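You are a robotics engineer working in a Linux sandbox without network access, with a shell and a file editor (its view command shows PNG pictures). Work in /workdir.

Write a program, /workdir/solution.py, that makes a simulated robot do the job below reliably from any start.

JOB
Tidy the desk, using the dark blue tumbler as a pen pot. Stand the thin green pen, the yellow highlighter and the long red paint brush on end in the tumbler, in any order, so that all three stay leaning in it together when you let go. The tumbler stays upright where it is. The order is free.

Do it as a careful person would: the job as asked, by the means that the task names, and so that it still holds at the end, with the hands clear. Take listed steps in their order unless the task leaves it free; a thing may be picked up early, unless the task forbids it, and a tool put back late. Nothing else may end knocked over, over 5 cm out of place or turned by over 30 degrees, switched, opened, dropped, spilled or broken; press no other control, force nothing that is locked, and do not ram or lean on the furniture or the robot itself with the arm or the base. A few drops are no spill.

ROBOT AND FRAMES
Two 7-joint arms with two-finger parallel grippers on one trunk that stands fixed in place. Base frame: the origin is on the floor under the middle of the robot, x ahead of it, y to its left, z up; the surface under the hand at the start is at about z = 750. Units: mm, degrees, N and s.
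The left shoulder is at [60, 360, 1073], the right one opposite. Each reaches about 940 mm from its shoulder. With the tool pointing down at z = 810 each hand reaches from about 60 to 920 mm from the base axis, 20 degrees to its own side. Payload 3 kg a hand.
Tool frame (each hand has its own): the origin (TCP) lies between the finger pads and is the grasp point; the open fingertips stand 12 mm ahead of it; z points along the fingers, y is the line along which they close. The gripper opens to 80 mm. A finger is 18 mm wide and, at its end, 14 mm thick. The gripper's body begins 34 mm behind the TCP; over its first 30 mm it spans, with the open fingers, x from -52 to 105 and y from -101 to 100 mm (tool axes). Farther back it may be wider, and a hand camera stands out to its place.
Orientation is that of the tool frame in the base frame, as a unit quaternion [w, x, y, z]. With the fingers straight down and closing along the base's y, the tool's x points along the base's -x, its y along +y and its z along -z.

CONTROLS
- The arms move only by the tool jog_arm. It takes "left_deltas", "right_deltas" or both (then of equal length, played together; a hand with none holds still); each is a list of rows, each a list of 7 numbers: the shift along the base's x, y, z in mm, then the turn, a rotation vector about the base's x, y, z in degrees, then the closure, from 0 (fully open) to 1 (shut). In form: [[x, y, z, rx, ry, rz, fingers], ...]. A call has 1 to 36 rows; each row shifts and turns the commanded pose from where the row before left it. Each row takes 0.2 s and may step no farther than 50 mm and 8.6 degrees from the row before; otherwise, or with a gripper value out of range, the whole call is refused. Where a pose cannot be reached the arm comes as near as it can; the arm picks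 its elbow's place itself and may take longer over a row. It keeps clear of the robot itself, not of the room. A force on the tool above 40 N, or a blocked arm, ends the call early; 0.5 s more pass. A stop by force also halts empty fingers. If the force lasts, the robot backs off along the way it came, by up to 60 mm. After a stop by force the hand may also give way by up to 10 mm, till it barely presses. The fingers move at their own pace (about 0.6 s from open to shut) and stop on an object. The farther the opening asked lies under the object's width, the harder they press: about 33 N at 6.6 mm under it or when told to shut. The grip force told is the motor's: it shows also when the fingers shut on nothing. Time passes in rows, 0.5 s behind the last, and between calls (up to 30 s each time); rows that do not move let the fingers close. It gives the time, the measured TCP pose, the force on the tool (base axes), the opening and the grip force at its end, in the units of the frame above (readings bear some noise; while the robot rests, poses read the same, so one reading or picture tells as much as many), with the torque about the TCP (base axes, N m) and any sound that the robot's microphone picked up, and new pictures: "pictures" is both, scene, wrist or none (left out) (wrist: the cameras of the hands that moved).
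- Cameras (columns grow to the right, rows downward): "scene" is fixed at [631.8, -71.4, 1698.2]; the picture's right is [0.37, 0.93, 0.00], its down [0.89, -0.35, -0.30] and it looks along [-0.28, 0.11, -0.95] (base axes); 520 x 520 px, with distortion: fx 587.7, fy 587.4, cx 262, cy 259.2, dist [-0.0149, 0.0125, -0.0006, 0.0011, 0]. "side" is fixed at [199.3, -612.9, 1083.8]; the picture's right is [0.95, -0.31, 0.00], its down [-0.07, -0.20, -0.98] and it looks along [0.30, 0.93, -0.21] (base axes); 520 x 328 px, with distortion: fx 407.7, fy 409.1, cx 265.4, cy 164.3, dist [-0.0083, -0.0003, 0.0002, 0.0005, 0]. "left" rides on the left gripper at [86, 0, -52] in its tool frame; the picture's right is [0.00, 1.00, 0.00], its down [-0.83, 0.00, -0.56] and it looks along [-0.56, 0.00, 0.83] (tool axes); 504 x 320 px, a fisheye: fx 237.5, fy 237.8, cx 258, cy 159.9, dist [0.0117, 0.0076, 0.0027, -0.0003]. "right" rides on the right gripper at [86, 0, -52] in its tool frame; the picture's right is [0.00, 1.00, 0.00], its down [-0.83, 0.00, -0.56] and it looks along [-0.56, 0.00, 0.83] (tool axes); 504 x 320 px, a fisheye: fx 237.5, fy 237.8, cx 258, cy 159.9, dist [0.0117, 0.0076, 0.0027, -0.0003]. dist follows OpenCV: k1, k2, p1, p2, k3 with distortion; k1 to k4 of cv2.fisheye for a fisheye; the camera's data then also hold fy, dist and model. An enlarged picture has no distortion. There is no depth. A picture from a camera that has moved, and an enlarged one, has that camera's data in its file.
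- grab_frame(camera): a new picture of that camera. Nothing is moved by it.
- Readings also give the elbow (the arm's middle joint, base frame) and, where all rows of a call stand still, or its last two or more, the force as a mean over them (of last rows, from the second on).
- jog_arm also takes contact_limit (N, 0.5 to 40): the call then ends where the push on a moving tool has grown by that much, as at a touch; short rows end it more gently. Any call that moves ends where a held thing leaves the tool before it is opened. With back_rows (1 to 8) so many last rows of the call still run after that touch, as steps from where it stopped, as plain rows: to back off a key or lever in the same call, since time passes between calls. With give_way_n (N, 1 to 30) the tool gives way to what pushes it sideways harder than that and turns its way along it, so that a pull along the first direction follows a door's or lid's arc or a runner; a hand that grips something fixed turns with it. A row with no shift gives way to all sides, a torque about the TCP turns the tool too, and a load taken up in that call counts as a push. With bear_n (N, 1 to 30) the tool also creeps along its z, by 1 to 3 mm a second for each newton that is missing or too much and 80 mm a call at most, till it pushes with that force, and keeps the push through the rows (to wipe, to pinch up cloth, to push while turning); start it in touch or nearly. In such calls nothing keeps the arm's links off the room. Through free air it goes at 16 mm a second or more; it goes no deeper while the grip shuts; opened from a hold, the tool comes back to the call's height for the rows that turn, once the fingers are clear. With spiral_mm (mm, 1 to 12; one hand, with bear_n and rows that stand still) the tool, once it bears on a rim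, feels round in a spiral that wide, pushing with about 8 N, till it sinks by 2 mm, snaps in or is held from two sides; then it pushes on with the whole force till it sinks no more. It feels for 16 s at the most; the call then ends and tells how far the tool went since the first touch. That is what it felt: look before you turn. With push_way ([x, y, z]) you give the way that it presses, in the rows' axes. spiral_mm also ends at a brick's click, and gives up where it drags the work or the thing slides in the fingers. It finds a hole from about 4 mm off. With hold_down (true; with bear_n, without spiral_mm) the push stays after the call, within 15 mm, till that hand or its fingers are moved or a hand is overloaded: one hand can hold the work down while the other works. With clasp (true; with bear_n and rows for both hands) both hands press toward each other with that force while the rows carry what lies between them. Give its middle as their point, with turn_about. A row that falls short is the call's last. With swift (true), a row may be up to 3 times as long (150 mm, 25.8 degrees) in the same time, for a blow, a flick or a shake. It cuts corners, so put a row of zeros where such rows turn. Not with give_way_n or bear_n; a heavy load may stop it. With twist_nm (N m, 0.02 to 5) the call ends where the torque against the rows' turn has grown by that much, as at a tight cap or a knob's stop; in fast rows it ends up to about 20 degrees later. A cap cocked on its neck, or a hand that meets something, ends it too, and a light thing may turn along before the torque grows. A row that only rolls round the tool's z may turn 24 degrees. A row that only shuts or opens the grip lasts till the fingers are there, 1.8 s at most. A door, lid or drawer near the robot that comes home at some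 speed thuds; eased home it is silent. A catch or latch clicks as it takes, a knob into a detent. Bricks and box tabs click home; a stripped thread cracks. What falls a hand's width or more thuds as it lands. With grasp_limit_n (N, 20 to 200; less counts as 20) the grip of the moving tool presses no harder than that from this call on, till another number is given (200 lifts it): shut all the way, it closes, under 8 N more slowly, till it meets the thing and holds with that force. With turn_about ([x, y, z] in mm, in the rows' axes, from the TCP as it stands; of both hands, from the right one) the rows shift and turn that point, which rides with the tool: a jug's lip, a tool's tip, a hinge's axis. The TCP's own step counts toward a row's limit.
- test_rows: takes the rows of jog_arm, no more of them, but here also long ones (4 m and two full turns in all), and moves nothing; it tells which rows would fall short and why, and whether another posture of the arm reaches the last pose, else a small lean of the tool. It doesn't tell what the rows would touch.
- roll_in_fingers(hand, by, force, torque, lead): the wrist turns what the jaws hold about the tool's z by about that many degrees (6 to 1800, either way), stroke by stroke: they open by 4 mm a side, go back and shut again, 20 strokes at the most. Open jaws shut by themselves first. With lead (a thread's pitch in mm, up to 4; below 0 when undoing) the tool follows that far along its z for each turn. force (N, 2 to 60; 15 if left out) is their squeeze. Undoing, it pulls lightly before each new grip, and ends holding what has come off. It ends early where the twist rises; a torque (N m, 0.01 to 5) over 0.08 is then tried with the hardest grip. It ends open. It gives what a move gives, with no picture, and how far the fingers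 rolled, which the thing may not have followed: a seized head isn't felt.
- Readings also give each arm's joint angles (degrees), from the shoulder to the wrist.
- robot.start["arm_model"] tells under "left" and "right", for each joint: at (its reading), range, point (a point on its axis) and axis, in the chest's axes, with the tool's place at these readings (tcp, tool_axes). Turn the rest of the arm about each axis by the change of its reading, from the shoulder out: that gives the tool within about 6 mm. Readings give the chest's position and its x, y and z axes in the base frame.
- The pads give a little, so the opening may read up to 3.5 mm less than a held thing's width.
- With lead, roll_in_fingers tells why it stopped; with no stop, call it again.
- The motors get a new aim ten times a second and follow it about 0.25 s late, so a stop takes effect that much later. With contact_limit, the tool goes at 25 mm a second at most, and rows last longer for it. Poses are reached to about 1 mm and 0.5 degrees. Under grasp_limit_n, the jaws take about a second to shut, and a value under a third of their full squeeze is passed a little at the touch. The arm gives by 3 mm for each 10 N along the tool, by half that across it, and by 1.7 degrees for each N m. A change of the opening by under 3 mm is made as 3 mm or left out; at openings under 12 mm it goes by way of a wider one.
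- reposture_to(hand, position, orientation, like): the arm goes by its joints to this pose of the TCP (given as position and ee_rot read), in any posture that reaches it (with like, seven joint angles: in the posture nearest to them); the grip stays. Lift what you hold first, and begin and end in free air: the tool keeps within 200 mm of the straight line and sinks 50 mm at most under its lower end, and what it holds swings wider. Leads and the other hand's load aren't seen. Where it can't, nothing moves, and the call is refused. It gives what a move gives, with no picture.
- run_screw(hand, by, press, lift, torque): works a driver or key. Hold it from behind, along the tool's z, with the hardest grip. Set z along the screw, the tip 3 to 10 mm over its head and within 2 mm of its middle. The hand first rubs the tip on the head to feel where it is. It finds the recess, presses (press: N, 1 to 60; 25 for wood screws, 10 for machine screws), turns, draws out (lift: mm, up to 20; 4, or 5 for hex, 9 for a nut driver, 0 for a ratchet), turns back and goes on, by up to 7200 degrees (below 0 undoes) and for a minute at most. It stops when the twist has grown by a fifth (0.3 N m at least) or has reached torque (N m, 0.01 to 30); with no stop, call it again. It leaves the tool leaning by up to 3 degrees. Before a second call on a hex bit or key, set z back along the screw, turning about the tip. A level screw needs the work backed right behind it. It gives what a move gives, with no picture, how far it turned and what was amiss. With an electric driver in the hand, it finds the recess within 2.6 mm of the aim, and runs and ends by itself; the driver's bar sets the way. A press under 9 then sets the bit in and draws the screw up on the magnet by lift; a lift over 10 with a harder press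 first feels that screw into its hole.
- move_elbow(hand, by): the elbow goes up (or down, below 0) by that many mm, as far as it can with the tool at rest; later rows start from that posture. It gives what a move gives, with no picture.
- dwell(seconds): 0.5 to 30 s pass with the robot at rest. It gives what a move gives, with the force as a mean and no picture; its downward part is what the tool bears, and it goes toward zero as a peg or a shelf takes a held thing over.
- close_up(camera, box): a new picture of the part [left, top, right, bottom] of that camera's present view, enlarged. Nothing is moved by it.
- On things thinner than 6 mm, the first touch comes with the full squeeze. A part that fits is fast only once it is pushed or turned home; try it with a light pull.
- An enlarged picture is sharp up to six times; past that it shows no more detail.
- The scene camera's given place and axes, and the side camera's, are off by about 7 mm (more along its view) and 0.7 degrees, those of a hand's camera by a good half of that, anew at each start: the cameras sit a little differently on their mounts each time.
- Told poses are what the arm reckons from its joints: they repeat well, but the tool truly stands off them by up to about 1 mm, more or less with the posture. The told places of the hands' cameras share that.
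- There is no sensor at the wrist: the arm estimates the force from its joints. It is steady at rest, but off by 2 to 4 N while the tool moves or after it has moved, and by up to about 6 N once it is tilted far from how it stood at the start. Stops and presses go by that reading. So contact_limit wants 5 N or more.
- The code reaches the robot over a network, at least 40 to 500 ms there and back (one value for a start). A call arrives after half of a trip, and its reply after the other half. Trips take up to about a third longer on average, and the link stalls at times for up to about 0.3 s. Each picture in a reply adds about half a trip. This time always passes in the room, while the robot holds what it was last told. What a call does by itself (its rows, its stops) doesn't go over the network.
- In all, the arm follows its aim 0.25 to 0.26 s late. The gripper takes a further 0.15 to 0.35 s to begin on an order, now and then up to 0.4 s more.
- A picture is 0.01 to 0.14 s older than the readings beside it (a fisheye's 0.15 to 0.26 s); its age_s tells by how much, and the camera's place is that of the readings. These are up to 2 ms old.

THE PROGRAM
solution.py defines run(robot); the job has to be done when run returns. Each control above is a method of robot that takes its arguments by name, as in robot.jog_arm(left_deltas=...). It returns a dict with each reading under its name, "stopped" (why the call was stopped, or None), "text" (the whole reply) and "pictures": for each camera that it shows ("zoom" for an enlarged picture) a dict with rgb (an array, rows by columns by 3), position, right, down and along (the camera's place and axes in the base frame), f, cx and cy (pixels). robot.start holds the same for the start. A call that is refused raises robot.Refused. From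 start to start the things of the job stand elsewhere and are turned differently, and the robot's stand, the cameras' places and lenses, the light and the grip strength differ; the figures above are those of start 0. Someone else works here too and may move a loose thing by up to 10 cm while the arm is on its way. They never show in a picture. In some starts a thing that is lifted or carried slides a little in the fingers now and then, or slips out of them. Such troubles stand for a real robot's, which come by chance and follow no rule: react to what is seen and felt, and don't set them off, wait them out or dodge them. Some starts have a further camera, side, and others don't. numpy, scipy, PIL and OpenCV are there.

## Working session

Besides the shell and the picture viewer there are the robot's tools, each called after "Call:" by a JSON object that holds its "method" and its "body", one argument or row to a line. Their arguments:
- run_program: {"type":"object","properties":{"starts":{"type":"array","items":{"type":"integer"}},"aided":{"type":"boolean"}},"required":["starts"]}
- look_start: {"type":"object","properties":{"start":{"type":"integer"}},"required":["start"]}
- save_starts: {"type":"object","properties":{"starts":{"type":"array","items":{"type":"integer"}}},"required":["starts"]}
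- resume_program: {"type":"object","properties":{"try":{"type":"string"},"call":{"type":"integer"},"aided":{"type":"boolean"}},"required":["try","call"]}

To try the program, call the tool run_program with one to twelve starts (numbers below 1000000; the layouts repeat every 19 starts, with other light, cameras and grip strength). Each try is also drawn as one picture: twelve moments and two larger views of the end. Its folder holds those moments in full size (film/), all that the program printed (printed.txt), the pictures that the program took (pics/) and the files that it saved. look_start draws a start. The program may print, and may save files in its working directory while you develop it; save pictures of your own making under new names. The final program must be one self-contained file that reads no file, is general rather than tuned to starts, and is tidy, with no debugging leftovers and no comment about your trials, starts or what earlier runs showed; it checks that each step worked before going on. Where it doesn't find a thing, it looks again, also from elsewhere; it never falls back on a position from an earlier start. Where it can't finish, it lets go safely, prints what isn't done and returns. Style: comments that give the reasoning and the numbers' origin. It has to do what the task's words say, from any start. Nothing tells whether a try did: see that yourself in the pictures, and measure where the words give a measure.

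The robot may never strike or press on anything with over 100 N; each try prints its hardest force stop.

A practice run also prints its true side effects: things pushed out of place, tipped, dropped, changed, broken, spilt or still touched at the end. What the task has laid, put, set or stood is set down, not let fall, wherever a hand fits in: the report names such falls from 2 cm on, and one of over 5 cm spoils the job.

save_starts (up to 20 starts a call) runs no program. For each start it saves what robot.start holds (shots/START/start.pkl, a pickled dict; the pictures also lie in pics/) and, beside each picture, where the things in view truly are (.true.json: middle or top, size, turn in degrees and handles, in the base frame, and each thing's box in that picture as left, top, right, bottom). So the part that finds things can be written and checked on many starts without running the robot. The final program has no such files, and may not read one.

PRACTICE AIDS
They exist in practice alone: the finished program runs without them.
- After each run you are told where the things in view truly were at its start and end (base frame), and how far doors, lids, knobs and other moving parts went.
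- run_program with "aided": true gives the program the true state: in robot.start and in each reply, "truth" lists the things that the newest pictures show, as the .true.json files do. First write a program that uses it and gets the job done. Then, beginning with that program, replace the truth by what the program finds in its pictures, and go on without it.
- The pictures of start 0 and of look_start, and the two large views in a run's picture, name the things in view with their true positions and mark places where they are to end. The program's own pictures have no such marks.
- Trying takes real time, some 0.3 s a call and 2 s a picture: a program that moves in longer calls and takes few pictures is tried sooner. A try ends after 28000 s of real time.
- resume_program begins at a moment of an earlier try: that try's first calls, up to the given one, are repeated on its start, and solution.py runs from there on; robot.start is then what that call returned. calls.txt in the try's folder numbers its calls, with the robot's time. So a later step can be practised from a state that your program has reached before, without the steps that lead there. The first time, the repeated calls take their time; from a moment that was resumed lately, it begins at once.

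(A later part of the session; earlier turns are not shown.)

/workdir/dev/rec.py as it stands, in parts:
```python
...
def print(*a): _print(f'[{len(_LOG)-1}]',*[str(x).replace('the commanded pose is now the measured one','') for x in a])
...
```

Call:
{"method": "run_program", "body": {
  "starts": [11411]
}}

```text
start 11411: the program ran to its end; ended at 394 s after 253 calls; force stops 0; side effects: none; picture: runs/035_start11411/film.png
truly, at the start (base frame, mm): pen middle [521.0, 210.0, 755.0], turned 14.0 degrees; travel tumbler middle [511.0, -15.0, 808.0], turned 109.0 degrees; highlighter middle [424.0, -136.0, 758.0], turned 104.0 degrees; paint brush middle [422.0, 145.0, 756.0], turned -92.0 degrees; lower boom arm middle [650.0, -206.0, 1029.0], turned to -0.0 degrees (shut -25.0, open 20.0); microphone middle [650.0, 497.0, 1174.0], turned to -0.0 degrees (shut -35.0, open 35.0); upper boom arm middle [648.0, 82.0, 1251.0], turned to -0.0 degrees (shut -20.0, open 45.0); boom swivel middle [650.0, -215.0, 806.0], turned to -0.0 degrees (shut -20.0, open 75.0); knotted sock middle [649.0, -211.0, 780.0]; mouse wheel middle [495.0, 416.0, 784.0], turned to 0.0 degrees (shut 0.0, open 360.0); computer mouse middle [465.0, 412.0, 773.0], turned -82.0 degrees; leather wallet middle [663.0, 114.0, 757.0]; studio speaker middle [888.0, 45.0, 930.0], turned -115.0 degrees; knotted sock middle [563.0, -227.0, 696.0]
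truly, at the end (base frame, mm): pen middle [514.0, -29.0, 819.0], turned 35.0 degrees; travel tumbler middle [510.0, -15.0, 808.0], turned 109.0 degrees; highlighter middle [515.0, -9.0, 813.0], turned -123.0 degrees; paint brush middle [508.0, 8.0, 842.0], turned 52.0 degrees; lower boom arm middle [650.0, -206.0, 1029.0], turned to -0.0 degrees (shut -25.0, open 20.0); microphone middle [650.0, 497.0, 1174.0], turned to -0.0 degrees (shut -35.0, open 35.0); mouse wheel middle [495.0, 416.0, 784.0], turned to 0.0 degrees (shut 0.0, open 360.0); computer mouse middle [465.0, 412.0, 773.0], turned -82.0 degrees; black keyboard mute key middle [450.0, 572.0, 774.0], slid to -0.0 (shut 0.0, open 4.0); black keyboard number pad enter key middle [469.0, 572.0, 774.0], slid to -0.0 (shut 0.0, open 4.0); boom swivel middle [650.0, -215.0, 806.0], turned to -0.0 degrees (shut -20.0, open 75.0); black keyboard calc key middle [488.0, 573.0, 774.0], slid to -0.0 (shut 0.0, open 4.0); black keyboard number pad dot key middle [449.0, 591.0, 774.0], slid to -0.0 (shut 0.0, open 4.0); black keyboard plus key middle [507.0, 573.0, 774.0], slid to -0.0 (shut 0.0, open 4.0); black keyboard number pad three key middle [468.0, 591.0, 774.0], slid to -0.0 (shut 0.0, open 4.0); black keyboard number pad minus key middle [526.0, 574.0, 774.0], slid to -0.0 (shut 0.0, open 4.0)
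truly, parts that move: lower boom arm turns from -25 (shut) to 20 (open) degrees: -0 at the start, -0 to -0 on the way, -0 at the end; microphone turns from -35 (shut) to 35 (open) degrees: -0 at the start, -0 to -0 on the way, -0 at the end; upper boom arm turns from -20 (shut) to 45 (open) degrees: -0 at the start, -0 to -0 on the way, -0 at the end; boom swivel turns from -20 (shut) to 75 (open) degrees: -0 at the start, -0 to -0 on the way, -0 at the end; mouse wheel turns from 0 (shut) to 360 (open) degrees: 0 at the start, 0 to 0 on the way, 0 at the end; black keyboard mute key slides from 0 (shut) to 4 (open) mm: -0 at the start, -0 to -0 on the way, -0 at the end; black keyboard number pad enter key slides from 0 (shut) to 4 (open) mm: -0 at the start, -0 to -0 on the way, -0 at the end; black keyboard calc key slides from 0 (shut) to 4 (open) mm: -0 at the start, -0 to -0 on the way, -0 at the end
[51]   > pick highlighter right [435.0, -184.0, 765.0, -76.0, 0.0, 40.0] [1.0, 110.0, 40.0, 0.0, 16.0, 0.0]
[139]   > pick pen left [471.0, 198.0, 765.0, -167.0, 0.0, 40.0] [1.0, 122.0, 40.0, 0.0, 16.0, 0.0]
[199]   > pick paint brush right [420.0, 103.0, 765.0, -92.0, 0.0, 30.0] [0.0, 130.0, 30.0, 0.0, 16.0, 5.0]
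[253] Done: all three stand in the tumbler.
cpu 50.0
```

```bash
cd /workdir && cat > solution.py <<'E'
def run(robot):
    s = robot.start
    print("stopped:", s.get("stopped"))
    print({k: v for k, v in s.items() if k.endswith(("position", "_force", "opening", "torque"))})
E
```

```text
(no output)
```

Call:
{"method": "resume_program", "body": {
  "try": "034_start11411",
  "call": 176
}}

```text
start 11411: the program ran to its end; ended at 265 s after 0 calls; force stops 1, the hardest at 40 N; side effects: pen is still touched; picture: runs/036_start11411/film.png
truly, at the start (base frame, mm): pen middle [521.0, 210.0, 755.0], turned 14.0 degrees; travel tumbler middle [511.0, -15.0, 808.0], turned 109.0 degrees; highlighter middle [424.0, -136.0, 758.0], turned 104.0 degrees; paint brush middle [422.0, 145.0, 756.0], turned -92.0 degrees; lower boom arm middle [650.0, -206.0, 1029.0], turned to -0.0 degrees (shut -25.0, open 20.0); microphone middle [650.0, 497.0, 1174.0], turned to -0.0 degrees (shut -35.0, open 35.0); upper boom arm middle [648.0, 82.0, 1251.0], turned to -0.0 degrees (shut -20.0, open 45.0); boom swivel middle [650.0, -215.0, 806.0], turned to -0.0 degrees (shut -20.0, open 75.0); knotted sock middle [649.0, -211.0, 780.0]; mouse wheel middle [495.0, 416.0, 784.0], turned to 0.0 degrees (shut 0.0, open 360.0); computer mouse middle [465.0, 412.0, 773.0], turned -82.0 degrees; leather wallet middle [663.0, 114.0, 757.0]; studio speaker middle [888.0, 45.0, 930.0], turned -115.0 degrees; knotted sock middle [563.0, -227.0, 696.0]
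truly, at the end (base frame, mm): pen middle [523.0, -28.0, 824.0], turned 73.0 degrees; travel tumbler middle [511.0, -15.0, 808.0], turned 109.0 degrees; highlighter middle [516.0, -8.0, 813.0], turned -122.0 degrees; paint brush middle [422.0, 145.0, 756.0], turned -92.0 degrees; leather wallet middle [663.0, 114.0, 757.0]; boom swivel middle [650.0, -215.0, 806.0], turned to -0.0 degrees (shut -20.0, open 75.0); knotted sock middle [649.0, -211.0, 780.0]; lower boom arm middle [650.0, -206.0, 1029.0], turned to -0.0 degrees (shut -25.0, open 20.0); knotted sock middle [563.0, -227.0, 696.0]; studio speaker middle [888.0, 45.0, 930.0], turned -115.0 degrees; speaker stand middle [879.0, 49.0, 766.0], turned -115.0 degrees; speaker cord middle [837.0, -166.0, 704.0]; upper boom arm middle [648.0, 82.0, 1251.0], turned to -0.0 degrees (shut -20.0, open 45.0)
truly, parts that move: lower boom arm turns from -25 (shut) to 20 (open) degrees: -0 at the start, -0 to -0 on the way, -0 at the end; microphone turns from -35 (shut) to 35 (open) degrees: -0 at the start, -0 to -0 on the way, -0 at the end; upper boom arm turns from -20 (shut) to 45 (open) degrees: -0 at the start, -0 to -0 on the way, -0 at the end; boom swivel turns from -20 (shut) to 75 (open) degrees: -0 at the start, -0 to -0 on the way, -0 at the end; mouse wheel turns from 0 (shut) to 360 (open) degrees: 0 at the start, 0 to 0 on the way, 0 at the end; black keyboard mute key slides from 0 (shut) to 4 (open) mm: -0 at the start, -0 to -0 on the way, -0 at the end; black keyboard number pad enter key slides from 0 (shut) to 4 (open) mm: -0 at the start, -0 to -0 on the way, -0 at the end; black keyboard calc key slides from 0 (shut) to 4 (open) mm: -0 at the start, -0 to -0 on the way, -0 at the end
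stopped: stopped in row 16 (left hand): the force on the tool changed by as much as was asked; the commanded pose now lies on the row's line, as far along as the tool got
{'left_position': [516.5, -26.1, 878.5], 'left_force': [0.0, -1.4, 4.7], 'left_ft_torque': [0.48, 0.32, 0.03], 'left_opening': 10.9, 'left_grip_force': 32.0, 'right_position': [414.8, -279.6, 1084.9], 'right_force': [0.7, -0.7, -0.7], 'right_ft_torque': [0.13, 0.06, -0.17], 'right_opening': 80.0, 'right_grip_force': 0.1, 'chest position': [0.0, -0.1, 1073.2]}
```

Call:
{"method": "resume_program", "body": {
  "try": "034_start11411",
  "call": 89
}}

```text
start 11411: the program ran to its end; ended at 154 s after 0 calls; force stops 0; side effects: highlighter is still touched; picture: runs/037_start11411/film.png
truly, at the start (base frame, mm): pen middle [521.0, 210.0, 755.0], turned 14.0 degrees; travel tumbler middle [511.0, -15.0, 808.0], turned 109.0 degrees; highlighter middle [424.0, -136.0, 758.0], turned 104.0 degrees; paint brush middle [422.0, 145.0, 756.0], turned -92.0 degrees; lower boom arm middle [650.0, -206.0, 1029.0], turned to -0.0 degrees (shut -25.0, open 20.0); microphone middle [650.0, 497.0, 1174.0], turned to -0.0 degrees (shut -35.0, open 35.0); upper boom arm middle [648.0, 82.0, 1251.0], turned to -0.0 degrees (shut -20.0, open 45.0); boom swivel middle [650.0, -215.0, 806.0], turned to -0.0 degrees (shut -20.0, open 75.0); knotted sock middle [649.0, -211.0, 780.0]; mouse wheel middle [495.0, 416.0, 784.0], turned to 0.0 degrees (shut 0.0, open 360.0); computer mouse middle [465.0, 412.0, 773.0], turned -82.0 degrees; leather wallet middle [663.0, 114.0, 757.0]; studio speaker middle [888.0, 45.0, 930.0], turned -115.0 degrees; knotted sock middle [563.0, -227.0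, 696.0]
truly, at the end (base frame, mm): pen middle [521.0, 210.0, 755.0], turned 14.0 degrees; travel tumbler middle [511.0, -15.0, 808.0], turned 109.0 degrees; highlighter middle [511.0, -15.0, 815.0], turned -121.0 degrees; paint brush middle [422.0, 145.0, 756.0], turned -92.0 degrees; leather wallet middle [663.0, 114.0, 757.0]; boom swivel middle [650.0, -215.0, 806.0], turned to -0.0 degrees (shut -20.0, open 75.0); knotted sock middle [649.0, -211.0, 780.0]; microphone middle [650.0, 497.0, 1174.0], turned to -0.0 degrees (shut -35.0, open 35.0); knotted sock middle [563.0, -227.0, 696.0]; lower boom arm middle [650.0, -206.0, 1029.0], turned to -0.0 degrees (shut -25.0, open 20.0); mouse wheel middle [495.0, 416.0, 784.0], turned to 0.0 degrees (shut 0.0, open 360.0); computer mouse middle [465.0, 412.0, 773.0], turned -82.0 degrees; black keyboard mute key middle [450.0, 572.0, 774.0], slid to -0.0 (shut 0.0, open 4.0); black keyboard number pad enter key middle [469.0, 572.0, 774.0], slid to -0.0 (shut 0.0, open 4.0); black keyboard calc key middle [488.0, 573.0, 774.0], slid to -0.0 (shut 0.0, open 4.0); black keyboard number pad dot key middle [449.0, 591.0, 774.0], slid to -0.0 (shut 0.0, open 4.0)
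truly, parts that move: lower boom arm turns from -25 (shut) to 20 (open) degrees: -0 at the start, -0 to -0 on the way, -0 at the end; microphone turns from -35 (shut) to 35 (open) degrees: -0 at the start, -0 to -0 on the way, -0 at the end; upper boom arm turns from -20 (shut) to 45 (open) degrees: -0 at the start, -0 to -0 on the way, -0 at the end; boom swivel turns from -20 (shut) to 75 (open) degrees: -0 at the start, -0 to -0 on the way, -0 at the end; mouse wheel turns from 0 (shut) to 360 (open) degrees: 0 at the start, 0 to 0 on the way, 0 at the end; black keyboard mute key slides from 0 (shut) to 4 (open) mm: -0 at the start, -0 to -0 on the way, -0 at the end; black keyboard number pad enter key slides from 0 (shut) to 4 (open) mm: -0 at the start, -0 to -0 on the way, -0 at the end; black keyboard calc key slides from 0 (shut) to 4 (open) mm: -0 at the start, -0 to -0 on the way, -0 at the end
stopped: stopped in row 14 (right hand): the force on the tool changed by as much as was asked; the commanded pose now lies on the row's line, as far along as the tool got
{'left_position': [414.8, 384.9, 1085.4], 'left_force': [0.8, -0.9, 0.3], 'left_ft_torque': [0.21, 0.22, 0.16], 'left_opening': 80.0, 'left_grip_force': 0.0, 'right_position': [513.4, -11.9, 863.8], 'right_force': [0.9, 0.1, 1.1], 'right_ft_torque': [0.03, -0.07, 0.01], 'right_opening': 14.9, 'right_grip_force': 32.3, 'chest position': [0.0, -0.1, 1073.2]}
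```

Call:
{"method": "resume_program", "body": {
  "try": "034_start11411",
  "call": 151
}}

```text
start 11411: the program ran to its end; ended at 225 s after 0 calls; force stops 1, the hardest at 40 N; side effects: none; picture: runs/038_start11411/film.png
truly, at the start (base frame, mm): pen middle [521.0, 210.0, 755.0], turned 14.0 degrees; travel tumbler middle [511.0, -15.0, 808.0], turned 109.0 degrees; highlighter middle [424.0, -136.0, 758.0], turned 104.0 degrees; paint brush middle [422.0, 145.0, 756.0], turned -92.0 degrees; lower boom arm middle [650.0, -206.0, 1029.0], turned to -0.0 degrees (shut -25.0, open 20.0); microphone middle [650.0, 497.0, 1174.0], turned to -0.0 degrees (shut -35.0, open 35.0); upper boom arm middle [648.0, 82.0, 1251.0], turned to -0.0 degrees (shut -20.0, open 45.0); boom swivel middle [650.0, -215.0, 806.0], turned to -0.0 degrees (shut -20.0, open 75.0); knotted sock middle [649.0, -211.0, 780.0]; mouse wheel middle [495.0, 416.0, 784.0], turned to 0.0 degrees (shut 0.0, open 360.0); computer mouse middle [465.0, 412.0, 773.0], turned -82.0 degrees; leather wallet middle [663.0, 114.0, 757.0]; studio speaker middle [888.0, 45.0, 930.0], turned -115.0 degrees; knotted sock middle [563.0, -227.0, 696.0]
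truly, at the end (base frame, mm): pen middle [521.0, 210.0, 755.0], turned 14.0 degrees; travel tumbler middle [511.0, -15.0, 808.0], turned 109.0 degrees; highlighter middle [516.0, -8.0, 813.0], turned -122.0 degrees; paint brush middle [422.0, 145.0, 756.0], turned -92.0 degrees; leather wallet middle [663.0, 114.0, 757.0]; computer mouse middle [465.0, 412.0, 773.0], turned -82.0 degrees; mouse wheel middle [495.0, 416.0, 784.0], turned to 0.0 degrees (shut 0.0, open 360.0); lower boom arm middle [650.0, -206.0, 1029.0], turned to -0.0 degrees (shut -25.0, open 20.0); boom swivel middle [650.0, -215.0, 806.0], turned to -0.0 degrees (shut -20.0, open 75.0); knotted sock middle [649.0, -211.0, 780.0]; knotted sock middle [563.0, -227.0, 696.0]; speaker stand middle [879.0, 49.0, 766.0], turned -115.0 degrees
truly, parts that move: lower boom arm turns from -25 (shut) to 20 (open) degrees: -0 at the start, -0 to -0 on the way, -0 at the end; microphone turns from -35 (shut) to 35 (open) degrees: -0 at the start, -0 to -0 on the way, -0 at the end; upper boom arm turns from -20 (shut) to 45 (open) degrees: -0 at the start, -0 to -0 on the way, -0 at the end; boom swivel turns from -20 (shut) to 75 (open) degrees: -0 at the start, -0 to -0 on the way, -0 at the end; mouse wheel turns from 0 (shut) to 360 (open) degrees: 0 at the start, 0 to 0 on the way, 0 at the end
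stopped: stopped in row 13 (left hand): the force on the tool passed its limit at 40 N (the readings are from after the stop); the commanded pose is now the measured one
{'left_position': [468.4, 198.6, 765.2], 'left_force': [2.3, -3.4, 2.2], 'left_ft_torque': [0.26, 0.22, 0.35], 'left_opening': 25.8, 'left_grip_force': 0.0, 'right_position': [414.9, -279.7, 1084.8], 'right_force': [0.6, 1.2, -0.7], 'right_ft_torque': [0.12, -0.06, -0.18], 'right_opening': 80.0, 'right_grip_force': 0.1, 'chest position': [0.0, -0.1, 1073.2]}
```

```bash
cd /workdir && cp dev/final_v7.py solution.py && md5sum solution.py && cmp solution.py runs/034_start11411/solution.py && echo same
```

```text
bcb525d4e8cfb5d3c666858e87366ac2  solution.py
same
```

Call:
{"method": "run_program", "body": {
  "starts": [52003,61717,73331,84945,96559,108173,219787,331401,443015,554629,666243,777857]
}}

```text
start 52003: the program ran to its end; ended at 329 s after 251 calls; force stops 0; side effects: none; picture: runs/039_start52003/film.png
truly, at the start (base frame, mm): pen middle [409.0, -28.0, 755.0], turned -72.0 degrees; travel tumbler middle [638.0, 39.0, 808.0], turned -101.0 degrees; highlighter middle [455.0, 135.0, 758.0], turned -7.0 degrees; paint brush middle [422.0, 180.0, 756.0], turned 0.0 degrees; lower boom arm middle [700.0, -156.0, 1029.0], turned to -0.0 degrees (shut -25.0, open 20.0); microphone middle [700.0, 547.0, 1174.0], turned to -0.0 degrees (shut -35.0, open 35.0); upper boom arm middle [698.0, 132.0, 1251.0], turned to -0.0 degrees (shut -20.0, open 45.0); computer mouse middle [515.0, 462.0, 773.0], turned -82.0 degrees; boom swivel middle [700.0, -165.0, 806.0], turned to -0.0 degrees (shut -20.0, open 75.0); knotted sock middle [699.0, -161.0, 780.0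]
truly, at the end (base frame, mm): pen middle [630.0, 34.0, 818.0], turned 85.0 degrees; travel tumbler middle [638.0, 39.0, 808.0], turned -101.0 degrees; highlighter middle [643.0, 30.0, 814.0], turned -43.0 degrees; paint brush middle [643.0, 59.0, 841.0], turned 112.0 degrees; lower boom arm middle [700.0, -156.0, 1029.0], turned to -0.0 degrees (shut -25.0, open 20.0); computer mouse middle [515.0, 462.0, 773.0], turned -82.0 degrees; microphone middle [700.0, 547.0, 1174.0], turned to -0.0 degrees (shut -35.0, open 35.0); black keyboard mute key middle [500.0, 622.0, 774.0], slid to -0.0 (shut 0.0, open 4.0); black keyboard number pad enter key middle [519.0, 622.0, 774.0], slid to -0.0 (shut 0.0, open 4.0); black keyboard calc key middle [538.0, 623.0, 774.0], slid to -0.0 (shut 0.0, open 4.0); black keyboard number pad dot key middle [500.0, 641.0, 774.0], slid to -0.0 (shut 0.0, open 4.0); upper boom arm middle [698.0, 132.0, 1251.0], turned to -0.0 degrees (shut -20.0, open 45.0); boom swivel middle [700.0, -165.0, 806.0], turned to -0.0 degrees (shut -20.0, open 75.0); black keyboard number pad three key middle [519.0, 641.0, 774.0], slid to -0.0 (shut 0.0, open 4.0); black keyboard plus key middle [557.0, 623.0, 774.0], slid to -0.0 (shut 0.0, open 4.0); black keyboard number pad six key middle [538.0, 642.0, 774.0], slid to -0.0 (shut 0.0, open 4.0)
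truly, parts that move: lower boom arm turns from -25 (shut) to 20 (open) degrees: -0 at the start, -0 to -0 on the way, -0 at the end; microphone turns from -35 (shut) to 35 (open) degrees: -0 at the start, -0 to -0 on the way, -0 at the end; upper boom arm turns from -20 (shut) to 45 (open) degrees: -0 at the start, -0 to -0 on the way, -0 at the end; boom swivel turns from -20 (shut) to 75 (open) degrees: -0 at the start, -0 to -0 on the way, -0 at the end; black keyboard mute key slides from 0 (shut) to 4 (open) mm: -0 at the start, -0 to -0 on the way, -0 at the end; black keyboard number pad enter key slides from 0 (shut) to 4 (open) mm: -0 at the start, -0 to -0 on the way, -0 at the end; black keyboard calc key slides from 0 (shut) to 4 (open) mm: -0 at the start, -0 to -0 on the way, -0 at the end; black keyboard number pad dot key slides from 0 (shut) to 4 (open) mm: -0 at the start, -0 to -0 on the way, -0 at the end
Done: all three stand in the tumbler.

start 61717: the program ran to its end; ended at 499 s after 300 calls; force stops 0; side effects: none; picture: runs/039_start61717/film.png
truly, at the start (base frame, mm): pen middle [385.0, 187.0, 755.0], turned 6.0 degrees; travel tumbler middle [529.0, 173.0, 808.0], turned 89.0 degrees; highlighter middle [583.0, -25.0, 758.0], turned -157.0 degrees; paint brush middle [440.0, 74.0, 756.0], turned -4.0 degrees; microphone middle [650.0, 497.0, 1174.0], turned to -0.0 degrees (shut -35.0, open 35.0); upper boom arm middle [648.0, 82.0, 1251.0], turned to -0.0 degrees (shut -20.0, open 45.0); lower boom arm middle [650.0, -206.0, 1029.0], turned to -0.0 degrees (shut -25.0, open 20.0); boom swivel middle [650.0, -215.0, 806.0], turned to -0.0 degrees (shut -20.0, open 75.0); mouse wheel middle [495.0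, 416.0, 784.0], turned to 0.0 degrees (shut 0.0, open 360.0); knotted sock middle [649.0, -211.0, 780.0]; computer mouse middle [465.0, 412.0, 773.0], turned -82.0 degrees; leather wallet middle [663.0, 114.0, 757.0]
truly, at the end (base frame, mm): pen middle [532.0, 181.0, 818.0], turned -171.0 degrees; travel tumbler middle [528.0, 172.0, 808.0], turned 89.0 degrees; highlighter middle [533.0, 164.0, 814.0], turned -60.0 degrees; paint brush middle [524.0, 161.0, 845.0], turned -6.0 degrees; lower boom arm middle [650.0, -206.0, 1029.0], turned to -0.0 degrees (shut -25.0, open 20.0); microphone middle [650.0, 497.0, 1174.0], turned to -0.0 degrees (shut -35.0, open 35.0); mouse wheel middle [495.0, 416.0, 784.0], turned to 0.0 degrees (shut 0.0, open 360.0); computer mouse middle [465.0, 412.0, 773.0], turned -82.0 degrees; black keyboard mute key middle [450.0, 572.0, 774.0], slid to -0.0 (shut 0.0, open 4.0); black keyboard number pad enter key middle [469.0, 572.0, 774.0], slid to -0.0 (shut 0.0, open 4.0); boom swivel middle [650.0, -215.0, 806.0], turned to -0.0 degrees (shut -20.0, open 75.0); black keyboard calc key middle [488.0, 573.0, 774.0], slid to -0.0 (shut 0.0, open 4.0); black keyboard number pad dot key middle [449.0, 591.0, 774.0], slid to -0.0 (shut 0.0, open 4.0); black keyboard plus key middle [507.0, 573.0, 774.0], slid to -0.0 (shut 0.0, open 4.0); black keyboard number pad three key middle [468.0, 591.0, 774.0], slid to -0.0 (shut 0.0, open 4.0); black keyboard number pad minus key middle [526.0, 574.0, 774.0], slid to -0.0 (shut 0.0, open 4.0)
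truly, parts that move: microphone turns from -35 (shut) to 35 (open) degrees: -0 at the start, -0 to -0 on the way, -0 at the end; upper boom arm turns from -20 (shut) to 45 (open) degrees: -0 at the start, -0 to -0 on the way, -0 at the end; lower boom arm turns from -25 (shut) to 20 (open) degrees: -0 at the start, -0 to -0 on the way, -0 at the end; boom swivel turns from -20 (shut) to 75 (open) degrees: -0 at the start, -0 to -0 on the way, -0 at the end; mouse wheel turns from 0 (shut) to 360 (open) degrees: 0 at the start, 0 to 0 on the way, 0 at the end; black keyboard mute key slides from 0 (shut) to 4 (open) mm: -0 at the start, -0 to -0 on the way, -0 at the end; black keyboard number pad enter key slides from 0 (shut) to 4 (open) mm: -0 at the start, -0 to -0 on the way, -0 at the end; black keyboard calc key slides from 0 (shut) to 4 (open) mm: -0 at the start, -0 to -0 on the way, -0 at the end
Fetching the pen: the pen is not where it was seen
Done: all three stand in the tumbler.

start 73331: the program ran to its end; ended at 359 s after 228 calls; force stops 0; side effects: none; picture: runs/039_start73331/film.png
truly, at the start (base frame, mm): pen middle [426.0, 40.0, 755.0], turned 15.0 degrees; travel tumbler middle [559.0, 23.0, 808.0], turned -73.0 degrees; highlighter middle [421.0, -67.0, 758.0], turned -152.0 degrees; paint brush middle [473.0, 170.0, 756.0], turned 8.0 degrees; lower boom arm middle [700.0, -206.0, 1029.0], turned to -0.0 degrees (shut -25.0, open 20.0); boom swivel middle [700.0, -215.0, 806.0], turned to -0.0 degrees (shut -20.0, open 75.0); upper boom arm middle [698.0, 82.0, 1251.0], turned to -0.0 degrees (shut -20.0, open 45.0); knotted sock middle [699.0, -211.0, 780.0]; microphone middle [700.0, 497.0, 1174.0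], turned to -0.0 degrees (shut -35.0, open 35.0); computer mouse middle [515.0, 412.0, 773.0], turned -82.0 degrees; knotted sock middle [613.0, -227.0, 696.0]; studio speaker middle [938.0, 45.0, 930.0], turned -115.0 degrees
truly, at the end (base frame, mm): pen middle [549.0, 15.0, 818.0], turned 102.0 degrees; travel tumbler middle [559.0, 23.0, 808.0], turned -73.0 degrees; highlighter middle [562.0, 10.0, 814.0], turned -67.0 degrees; paint brush middle [578.0, 10.0, 842.0], turned -70.0 degrees; lower boom arm middle [700.0, -206.0, 1029.0], turned to -0.0 degrees (shut -25.0, open 20.0); microphone middle [700.0, 497.0, 1174.0], turned to -0.0 degrees (shut -35.0, open 35.0); mouse wheel middle [545.0, 416.0, 784.0], turned to 0.0 degrees (shut 0.0, open 360.0); computer mouse middle [515.0, 412.0, 773.0], turned -82.0 degrees; black keyboard mute key middle [500.0, 572.0, 774.0], slid to -0.0 (shut 0.0, open 4.0); black keyboard number pad enter key middle [519.0, 572.0, 774.0], slid to -0.0 (shut 0.0, open 4.0); black keyboard number pad dot key middle [500.0, 591.0, 774.0], slid to -0.0 (shut 0.0, open 4.0); black keyboard calc key middle [538.0, 573.0, 774.0], slid to -0.0 (shut 0.0, open 4.0); black keyboard number pad three key middle [519.0, 591.0, 774.0], slid to -0.0 (shut 0.0, open 4.0); black keyboard plus key middle [557.0, 573.0, 774.0], slid to -0.0 (shut 0.0, open 4.0); black keyboard number pad zero key middle [499.0, 610.0, 774.0], slid to -0.0 (shut 0.0, open 4.0); black keyboard number pad six key middle [538.0, 592.0, 774.0], slid to -0.0 (shut 0.0, open 4.0)
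truly, parts that move: lower boom arm turns from -25 (shut) to 20 (open) degrees: -0 at the start, -0 to -0 on the way, -0 at the end; boom swivel turns from -20 (shut) to 75 (open) degrees: -0 at the start, -0 to -0 on the way, -0 at the end; upper boom arm turns from -20 (shut) to 45 (open) degrees: -0 at the start, -0 to -0 on the way, -0 at the end; microphone turns from -35 (shut) to 35 (open) degrees: -0 at the start, -0 to -0 on the way, -0 at the end; black keyboard mute key slides from 0 (shut) to 4 (open) mm: -0 at the start, -0 to -0 on the way, -0 at the end; black keyboard number pad enter key slides from 0 (shut) to 4 (open) mm: -0 at the start, -0 to -0 on the way, -0 at the end; black keyboard number pad dot key slides from 0 (shut) to 4 (open) mm: -0 at the start, -0 to -0 on the way, -0 at the end; black keyboard calc key slides from 0 (shut) to 4 (open) mm: -0 at the start, -0 to -0 on the way, -0 at the end
Done: all three stand in the tumbler.

start 84945: the program ran to its end; ended at 445 s after 336 calls; force stops 0; side effects: none; picture: runs/039_start84945/film.png
truly, at the start (base frame, mm): pen middle [462.0, 49.0, 755.0], turned -161.0 degrees; travel tumbler middle [539.0, 189.0, 808.0], turned -10.0 degrees; highlighter middle [535.0, -71.0, 758.0], turned 45.0 degrees; paint brush middle [343.0, 194.0, 756.0], turned -11.0 degrees; microphone middle [650.0, 497.0, 1174.0], turned to -0.0 degrees (shut -35.0, open 35.0); lower boom arm middle [650.0, -206.0, 1029.0], turned to -0.0 degrees (shut -25.0, open 20.0); upper boom arm middle [648.0, 82.0, 1251.0], turned to -0.0 degrees (shut -20.0, open 45.0); boom swivel middle [650.0, -215.0, 806.0], turned to -0.0 degrees (shut -20.0, open 75.0); knotted sock middle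 [649.0, -211.0, 780.0]; computer mouse middle [465.0, 412.0, 773.0], turned -82.0 degrees; knotted sock middle [563.0, -227.0, 696.0]; black keyboard number pad minus key middle [526.0, 574.0, 774.0], slid to -0.0 (shut 0.0, open 4.0); black keyboard rec key middle [545.0, 574.0, 774.0], slid to -0.0 (shut 0.0, open 4.0); black keyboard plus key middle [507.0, 573.0, 774.0], slid to -0.0 (shut 0.0, open 4.0); black keyboard calc key middle [488.0, 573.0, 774.0], slid to -0.0 (shut 0.0, open 4.0); black keyboard number pad enter key middle [469.0, 572.0, 774.0], slid to -0.0 (shut 0.0, open 4.0)
truly, at the end (base frame, mm): pen middle [537.0, 189.0, 820.0], turned 149.0 degrees; travel tumbler middle [539.0, 189.0, 808.0], turned -11.0 degrees; highlighter middle [542.0, 178.0, 814.0], turned 124.0 degrees; paint brush middle [557.0, 181.0, 840.0], turned -53.0 degrees; lower boom arm middle [650.0, -206.0, 1029.0], turned to -0.0 degrees (shut -25.0, open 20.0); microphone middle [650.0, 497.0, 1174.0], turned to -0.0 degrees (shut -35.0, open 35.0); mouse wheel middle [495.0, 416.0, 784.0], turned to 0.0 degrees (shut 0.0, open 360.0); computer mouse middle [465.0, 412.0, 773.0], turned -82.0 degrees; black keyboard mute key middle [450.0, 572.0, 774.0], slid to -0.0 (shut 0.0, open 4.0); black keyboard number pad enter key middle [469.0, 572.0, 774.0], slid to -0.0 (shut 0.0, open 4.0); boom swivel middle [650.0, -215.0, 806.0], turned to -0.0 degrees (shut -20.0, open 75.0); black keyboard calc key middle [488.0, 573.0, 774.0], slid to -0.0 (shut 0.0, open 4.0); black keyboard number pad dot key middle [449.0, 591.0, 774.0], slid to -0.0 (shut 0.0, open 4.0); black keyboard plus key middle [507.0, 573.0, 774.0], slid to -0.0 (shut 0.0, open 4.0); black keyboard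 number pad three key middle [468.0, 591.0, 774.0], slid to -0.0 (shut 0.0, open 4.0); black keyboard number pad minus key middle [526.0, 574.0, 774.0], slid to -0.0 (shut 0.0, open 4.0)
truly, parts that move: microphone turns from -35 (shut) to 35 (open) degrees: -0 at the start, -0 to -0 on the way, -0 at the end; lower boom arm turns from -25 (shut) to 20 (open) degrees: -0 at the start, -0 to -0 on the way, -0 at the end; upper boom arm turns from -20 (shut) to 45 (open) degrees: -0 at the start, -0 to -0 on the way, -0 at the end; boom swivel turns from -20 (shut) to 75 (open) degrees: -0 at the start, -0 to -0 on the way, -0 at the end; black keyboard number pad minus key slides from 0 (shut) to 4 (open) mm: -0 at the start, -0 to -0 on the way, -0 at the end; black keyboard rec key slides from 0 (shut) to 4 (open) mm: -0 at the start, -0 to -0 on the way, -0 at the end; black keyboard plus key slides from 0 (shut) to 4 (open) mm: -0 at the start, -0 to -0 on the way, -0 at the end; black keyboard calc key slides from 0 (shut) to 4 (open) mm: -0 at the start, -0 to -0 on the way, -0 at the end
Fetching the highlighter: the highlighter is not where it was seen
Done: all three stand in the tumbler.

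start 96559: the program ran to its end; ended at 381 s after 252 calls; force stops 0; side effects: none; picture: runs/039_start96559/film.png
truly, at the start (base frame, mm): pen middle [459.0, -73.0, 755.0], turned -59.0 degrees; travel tumbler middle [554.0, 163.0, 808.0], turned 71.0 degrees; highlighter middle [350.0, 24.0, 758.0], turned -69.0 degrees; paint brush middle [367.0, 200.0, 756.0], turned 172.0 degrees; lower boom arm middle [650.0, -206.0, 1029.0], turned to -0.0 degrees (shut -25.0, open 20.0); upper boom arm middle [648.0, 82.0, 1251.0], turned to -0.0 degrees (shut -20.0, open 45.0); microphone middle [650.0, 497.0, 1174.0], turned to -0.0 degrees (shut -35.0, open 35.0); computer mouse middle [465.0, 412.0, 773.0], turned -82.0 degrees; boom swivel middle [650.0, -215.0, 806.0], turned to -0.0 degrees (shut -20.0, open 75.0); knotted sock middle [649.0, -211.0, 780.0]
truly, at the end (base frame, mm): pen middle [548.0, 155.0, 818.0], turned 108.0 degrees; travel tumbler middle [554.0, 163.0, 808.0], turned 71.0 degrees; highlighter middle [559.0, 154.0, 814.0], turned -57.0 degrees; paint brush middle [543.0, 180.0, 841.0], turned 158.0 degrees; lower boom arm middle [650.0, -206.0, 1029.0], turned to -0.0 degrees (shut -25.0, open 20.0); microphone middle [650.0, 497.0, 1174.0], turned to -0.0 degrees (shut -35.0, open 35.0); mouse wheel middle [495.0, 416.0, 784.0], turned to 0.0 degrees (shut 0.0, open 360.0); computer mouse middle [465.0, 412.0, 773.0], turned -82.0 degrees; black keyboard mute key middle [450.0, 572.0, 774.0], slid to -0.0 (shut 0.0, open 4.0); black keyboard number pad enter key middle [469.0, 572.0, 774.0], slid to -0.0 (shut 0.0, open 4.0); black keyboard calc key middle [488.0, 573.0, 774.0], slid to -0.0 (shut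 0.0, open 4.0); boom swivel middle [650.0, -215.0, 806.0], turned to -0.0 degrees (shut -20.0, open 75.0); black keyboard number pad dot key middle [449.0, 591.0, 774.0], slid to -0.0 (shut 0.0, open 4.0); black keyboard plus key middle [507.0, 573.0, 774.0], slid to -0.0 (shut 0.0, open 4.0); black keyboard number pad three key middle [468.0, 591.0, 774.0], slid to -0.0 (shut 0.0, open 4.0); black keyboard number pad six key middle [487.0, 592.0, 774.0], slid to -0.0 (shut 0.0, open 4.0)
truly, parts that move: lower boom arm turns from -25 (shut) to 20 (open) degrees: -0 at the start, -0 to -0 on the way, -0 at the end; upper boom arm turns from -20 (shut) to 45 (open) degrees: -0 at the start, -0 to -0 on the way, -0 at the end; microphone turns from -35 (shut) to 35 (open) degrees: -0 at the start, -0 to -0 on the way, -0 at the end; boom swivel turns from -20 (shut) to 75 (open) degrees: -0 at the start, -0 to -0 on the way, -0 at the end; black keyboard mute key slides from 0 (shut) to 4 (open) mm: -0 at the start, -0 to -0 on the way, -0 at the end; black keyboard number pad enter key slides from 0 (shut) to 4 (open) mm: -0 at the start, -0 to -0 on the way, -0 at the end; black keyboard calc key slides from 0 (shut) to 4 (open) mm: -0 at the start, -0 to -0 on the way, -0 at the end; black keyboard number pad dot key slides from 0 (shut) to 4 (open) mm: -0 at the start, -0 to -0 on the way, -0 at the end
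Done: all three stand in the tumbler.

start 108173: the program ran to its end; ended at 391 s after 275 calls; force stops 0; side effects: none; picture: runs/039_start108173/film.png
truly, at the start (base frame, mm): pen middle [343.0, -95.0, 755.0], turned 90.0 degrees; travel tumbler middle [423.0, 30.0, 808.0], turned 27.0 degrees; highlighter middle [559.0, -38.0, 758.0], turned -53.0 degrees; paint brush middle [434.0, 155.0, 756.0], turned -172.0 degrees; lower boom arm middle [650.0, -256.0, 1029.0], turned to -0.0 degrees (shut -25.0, open 20.0); upper boom arm middle [648.0, 32.0, 1251.0], turned to -0.0 degrees (shut -20.0, open 45.0); boom swivel middle [650.0, -265.0, 806.0], turned to -0.0 degrees (shut -20.0, open 75.0); microphone middle [650.0, 447.0, 1174.0], turned to -0.0 degrees (shut -35.0, open 35.0); knotted sock middle [649.0, -261.0, 780.0]; mouse wheel middle [495.0, 366.0, 784.0], turned to 0.0 degrees (shut 0.0, open 360.0); computer mouse middle [465.0, 362.0, 773.0], turned -82.0 degrees; knotted sock middle [563.0, -277.0, 696.0]; studio speaker middle [888.0, -5.0, 930.0], turned -115.0 degrees; leather wallet middle [663.0, 64.0, 757.0]
truly, at the end (base frame, mm): pen middle [430.0, 27.0, 818.0], turned -150.0 degrees; travel tumbler middle [423.0, 30.0, 808.0], turned 27.0 degrees; highlighter middle [432.0, 39.0, 814.0], turned 58.0 degrees; paint brush middle [403.0, 24.0, 840.0], turned -130.0 degrees; lower boom arm middle [650.0, -256.0, 1029.0], turned to -0.0 degrees (shut -25.0, open 20.0); microphone middle [650.0, 447.0, 1174.0], turned to -0.0 degrees (shut -35.0, open 35.0); mouse wheel middle [495.0, 366.0, 784.0], turned to 0.0 degrees (shut 0.0, open 360.0); computer mouse middle [465.0, 362.0, 773.0], turned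 -82.0 degrees; black keyboard mute key middle [450.0, 522.0, 774.0], slid to -0.0 (shut 0.0, open 4.0); black keyboard number pad enter key middle [469.0, 522.0, 774.0], slid to -0.0 (shut 0.0, open 4.0); black keyboard calc key middle [488.0, 523.0, 774.0], slid to -0.0 (shut 0.0, open 4.0); black keyboard number pad dot key middle [449.0, 541.0, 774.0], slid to -0.0 (shut 0.0, open 4.0); black keyboard number pad three key middle [468.0, 541.0, 774.0], slid to -0.0 (shut 0.0, open 4.0); black keyboard plus key middle [507.0, 523.0, 774.0], slid to -0.0 (shut 0.0, open 4.0); black keyboard number pad six key middle [487.0, 542.0, 774.0], slid to -0.0 (shut 0.0, open 4.0); black keyboard number pad minus key middle [526.0, 524.0, 774.0], slid to -0.0 (shut 0.0, open 4.0)
truly, parts that move: lower boom arm turns from -25 (shut) to 20 (open) degrees: -0 at the start, -0 to -0 on the way, -0 at the end; upper boom arm turns from -20 (shut) to 45 (open) degrees: -0 at the start, -0 to -0 on the way, -0 at the end; boom swivel turns from -20 (shut) to 75 (open) degrees: -0 at the start, -0 to -0 on the way, -0 at the end; microphone turns from -35 (shut) to 35 (open) degrees: -0 at the start, -0 to -0 on the way, -0 at the end; mouse wheel turns from 0 (shut) to 360 (open) degrees: 0 at the start, 0 to 0 on the way, 0 at the end; black keyboard mute key slides from 0 (shut) to 4 (open) mm: -0 at the start, -0 to -0 on the way, -0 at the end; black keyboard number pad enter key slides from 0 (shut) to 4 (open) mm: -0 at the start, -0 to -0 on the way, -0 at the end; black keyboard calc key slides from 0 (shut) to 4 (open) mm: -0 at the start, -0 to -0 on the way, -0 at the end
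Done: all three stand in the tumbler.

start 219787: the program ran to its end; ended at 431 s after 276 calls; force stops 0; side effects: none; picture: runs/039_start219787/film.png
truly, at the start (base frame, mm): pen middle [453.0, -102.0, 755.0], turned 8.0 degrees; travel tumbler middle [542.0, -2.0, 808.0], turned -138.0 degrees; highlighter middle [487.0, -164.0, 758.0], turned 169.0 degrees; paint brush middle [436.0, 157.0, 756.0], turned 9.0 degrees; upper boom arm middle [648.0, 32.0, 1251.0], turned to -0.0 degrees (shut -20.0, open 45.0); lower boom arm middle [650.0, -256.0, 1029.0], turned to -0.0 degrees (shut -25.0, open 20.0); microphone middle [650.0, 447.0, 1174.0], turned to -0.0 degrees (shut -35.0, open 35.0); boom swivel middle [650.0, -265.0, 806.0], turned to -0.0 degrees (shut -20.0, open 75.0); knotted sock middle [649.0, -261.0, 780.0]; leather wallet middle [663.0, 64.0, 757.0]; computer mouse middle [465.0, 362.0, 773.0], turned -82.0 degrees; knotted sock middle [563.0, -277.0, 696.0]
truly, at the end (base frame, mm): pen middle [541.0, -13.0, 818.0], turned 22.0 degrees; travel tumbler middle [542.0, -2.0, 808.0], turned -137.0 degrees; highlighter middle [547.0, 8.0, 814.0], turned 66.0 degrees; paint brush middle [536.0, 22.0, 842.0], turned 61.0 degrees; lower boom arm middle [650.0, -256.0, 1029.0], turned to -0.0 degrees (shut -25.0, open 20.0); microphone middle [650.0, 447.0, 1174.0], turned to -0.0 degrees (shut -35.0, open 35.0); mouse wheel middle [495.0, 366.0, 784.0], turned to 0.0 degrees (shut 0.0, open 360.0); computer mouse middle [465.0, 362.0, 773.0], turned -82.0 degrees; black keyboard mute key middle [450.0, 522.0, 774.0], slid to -0.0 (shut 0.0, open 4.0); black keyboard number pad enter key middle [469.0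, 522.0, 774.0], slid to -0.0 (shut 0.0, open 4.0); black keyboard calc key middle [488.0, 523.0, 774.0], slid to -0.0 (shut 0.0, open 4.0); black keyboard number pad three key middle [468.0, 541.0, 774.0], slid to -0.0 (shut 0.0, open 4.0); black keyboard plus key middle [507.0, 523.0, 774.0], slid to -0.0 (shut 0.0, open 4.0); black keyboard number pad six key middle [487.0, 542.0, 774.0], slid to -0.0 (shut 0.0, open 4.0); black keyboard number pad minus key middle [526.0, 524.0, 774.0], slid to -0.0 (shut 0.0, open 4.0); black keyboard number pad nine key middle [506.0, 542.0, 774.0], slid to -0.0 (shut 0.0, open 4.0)
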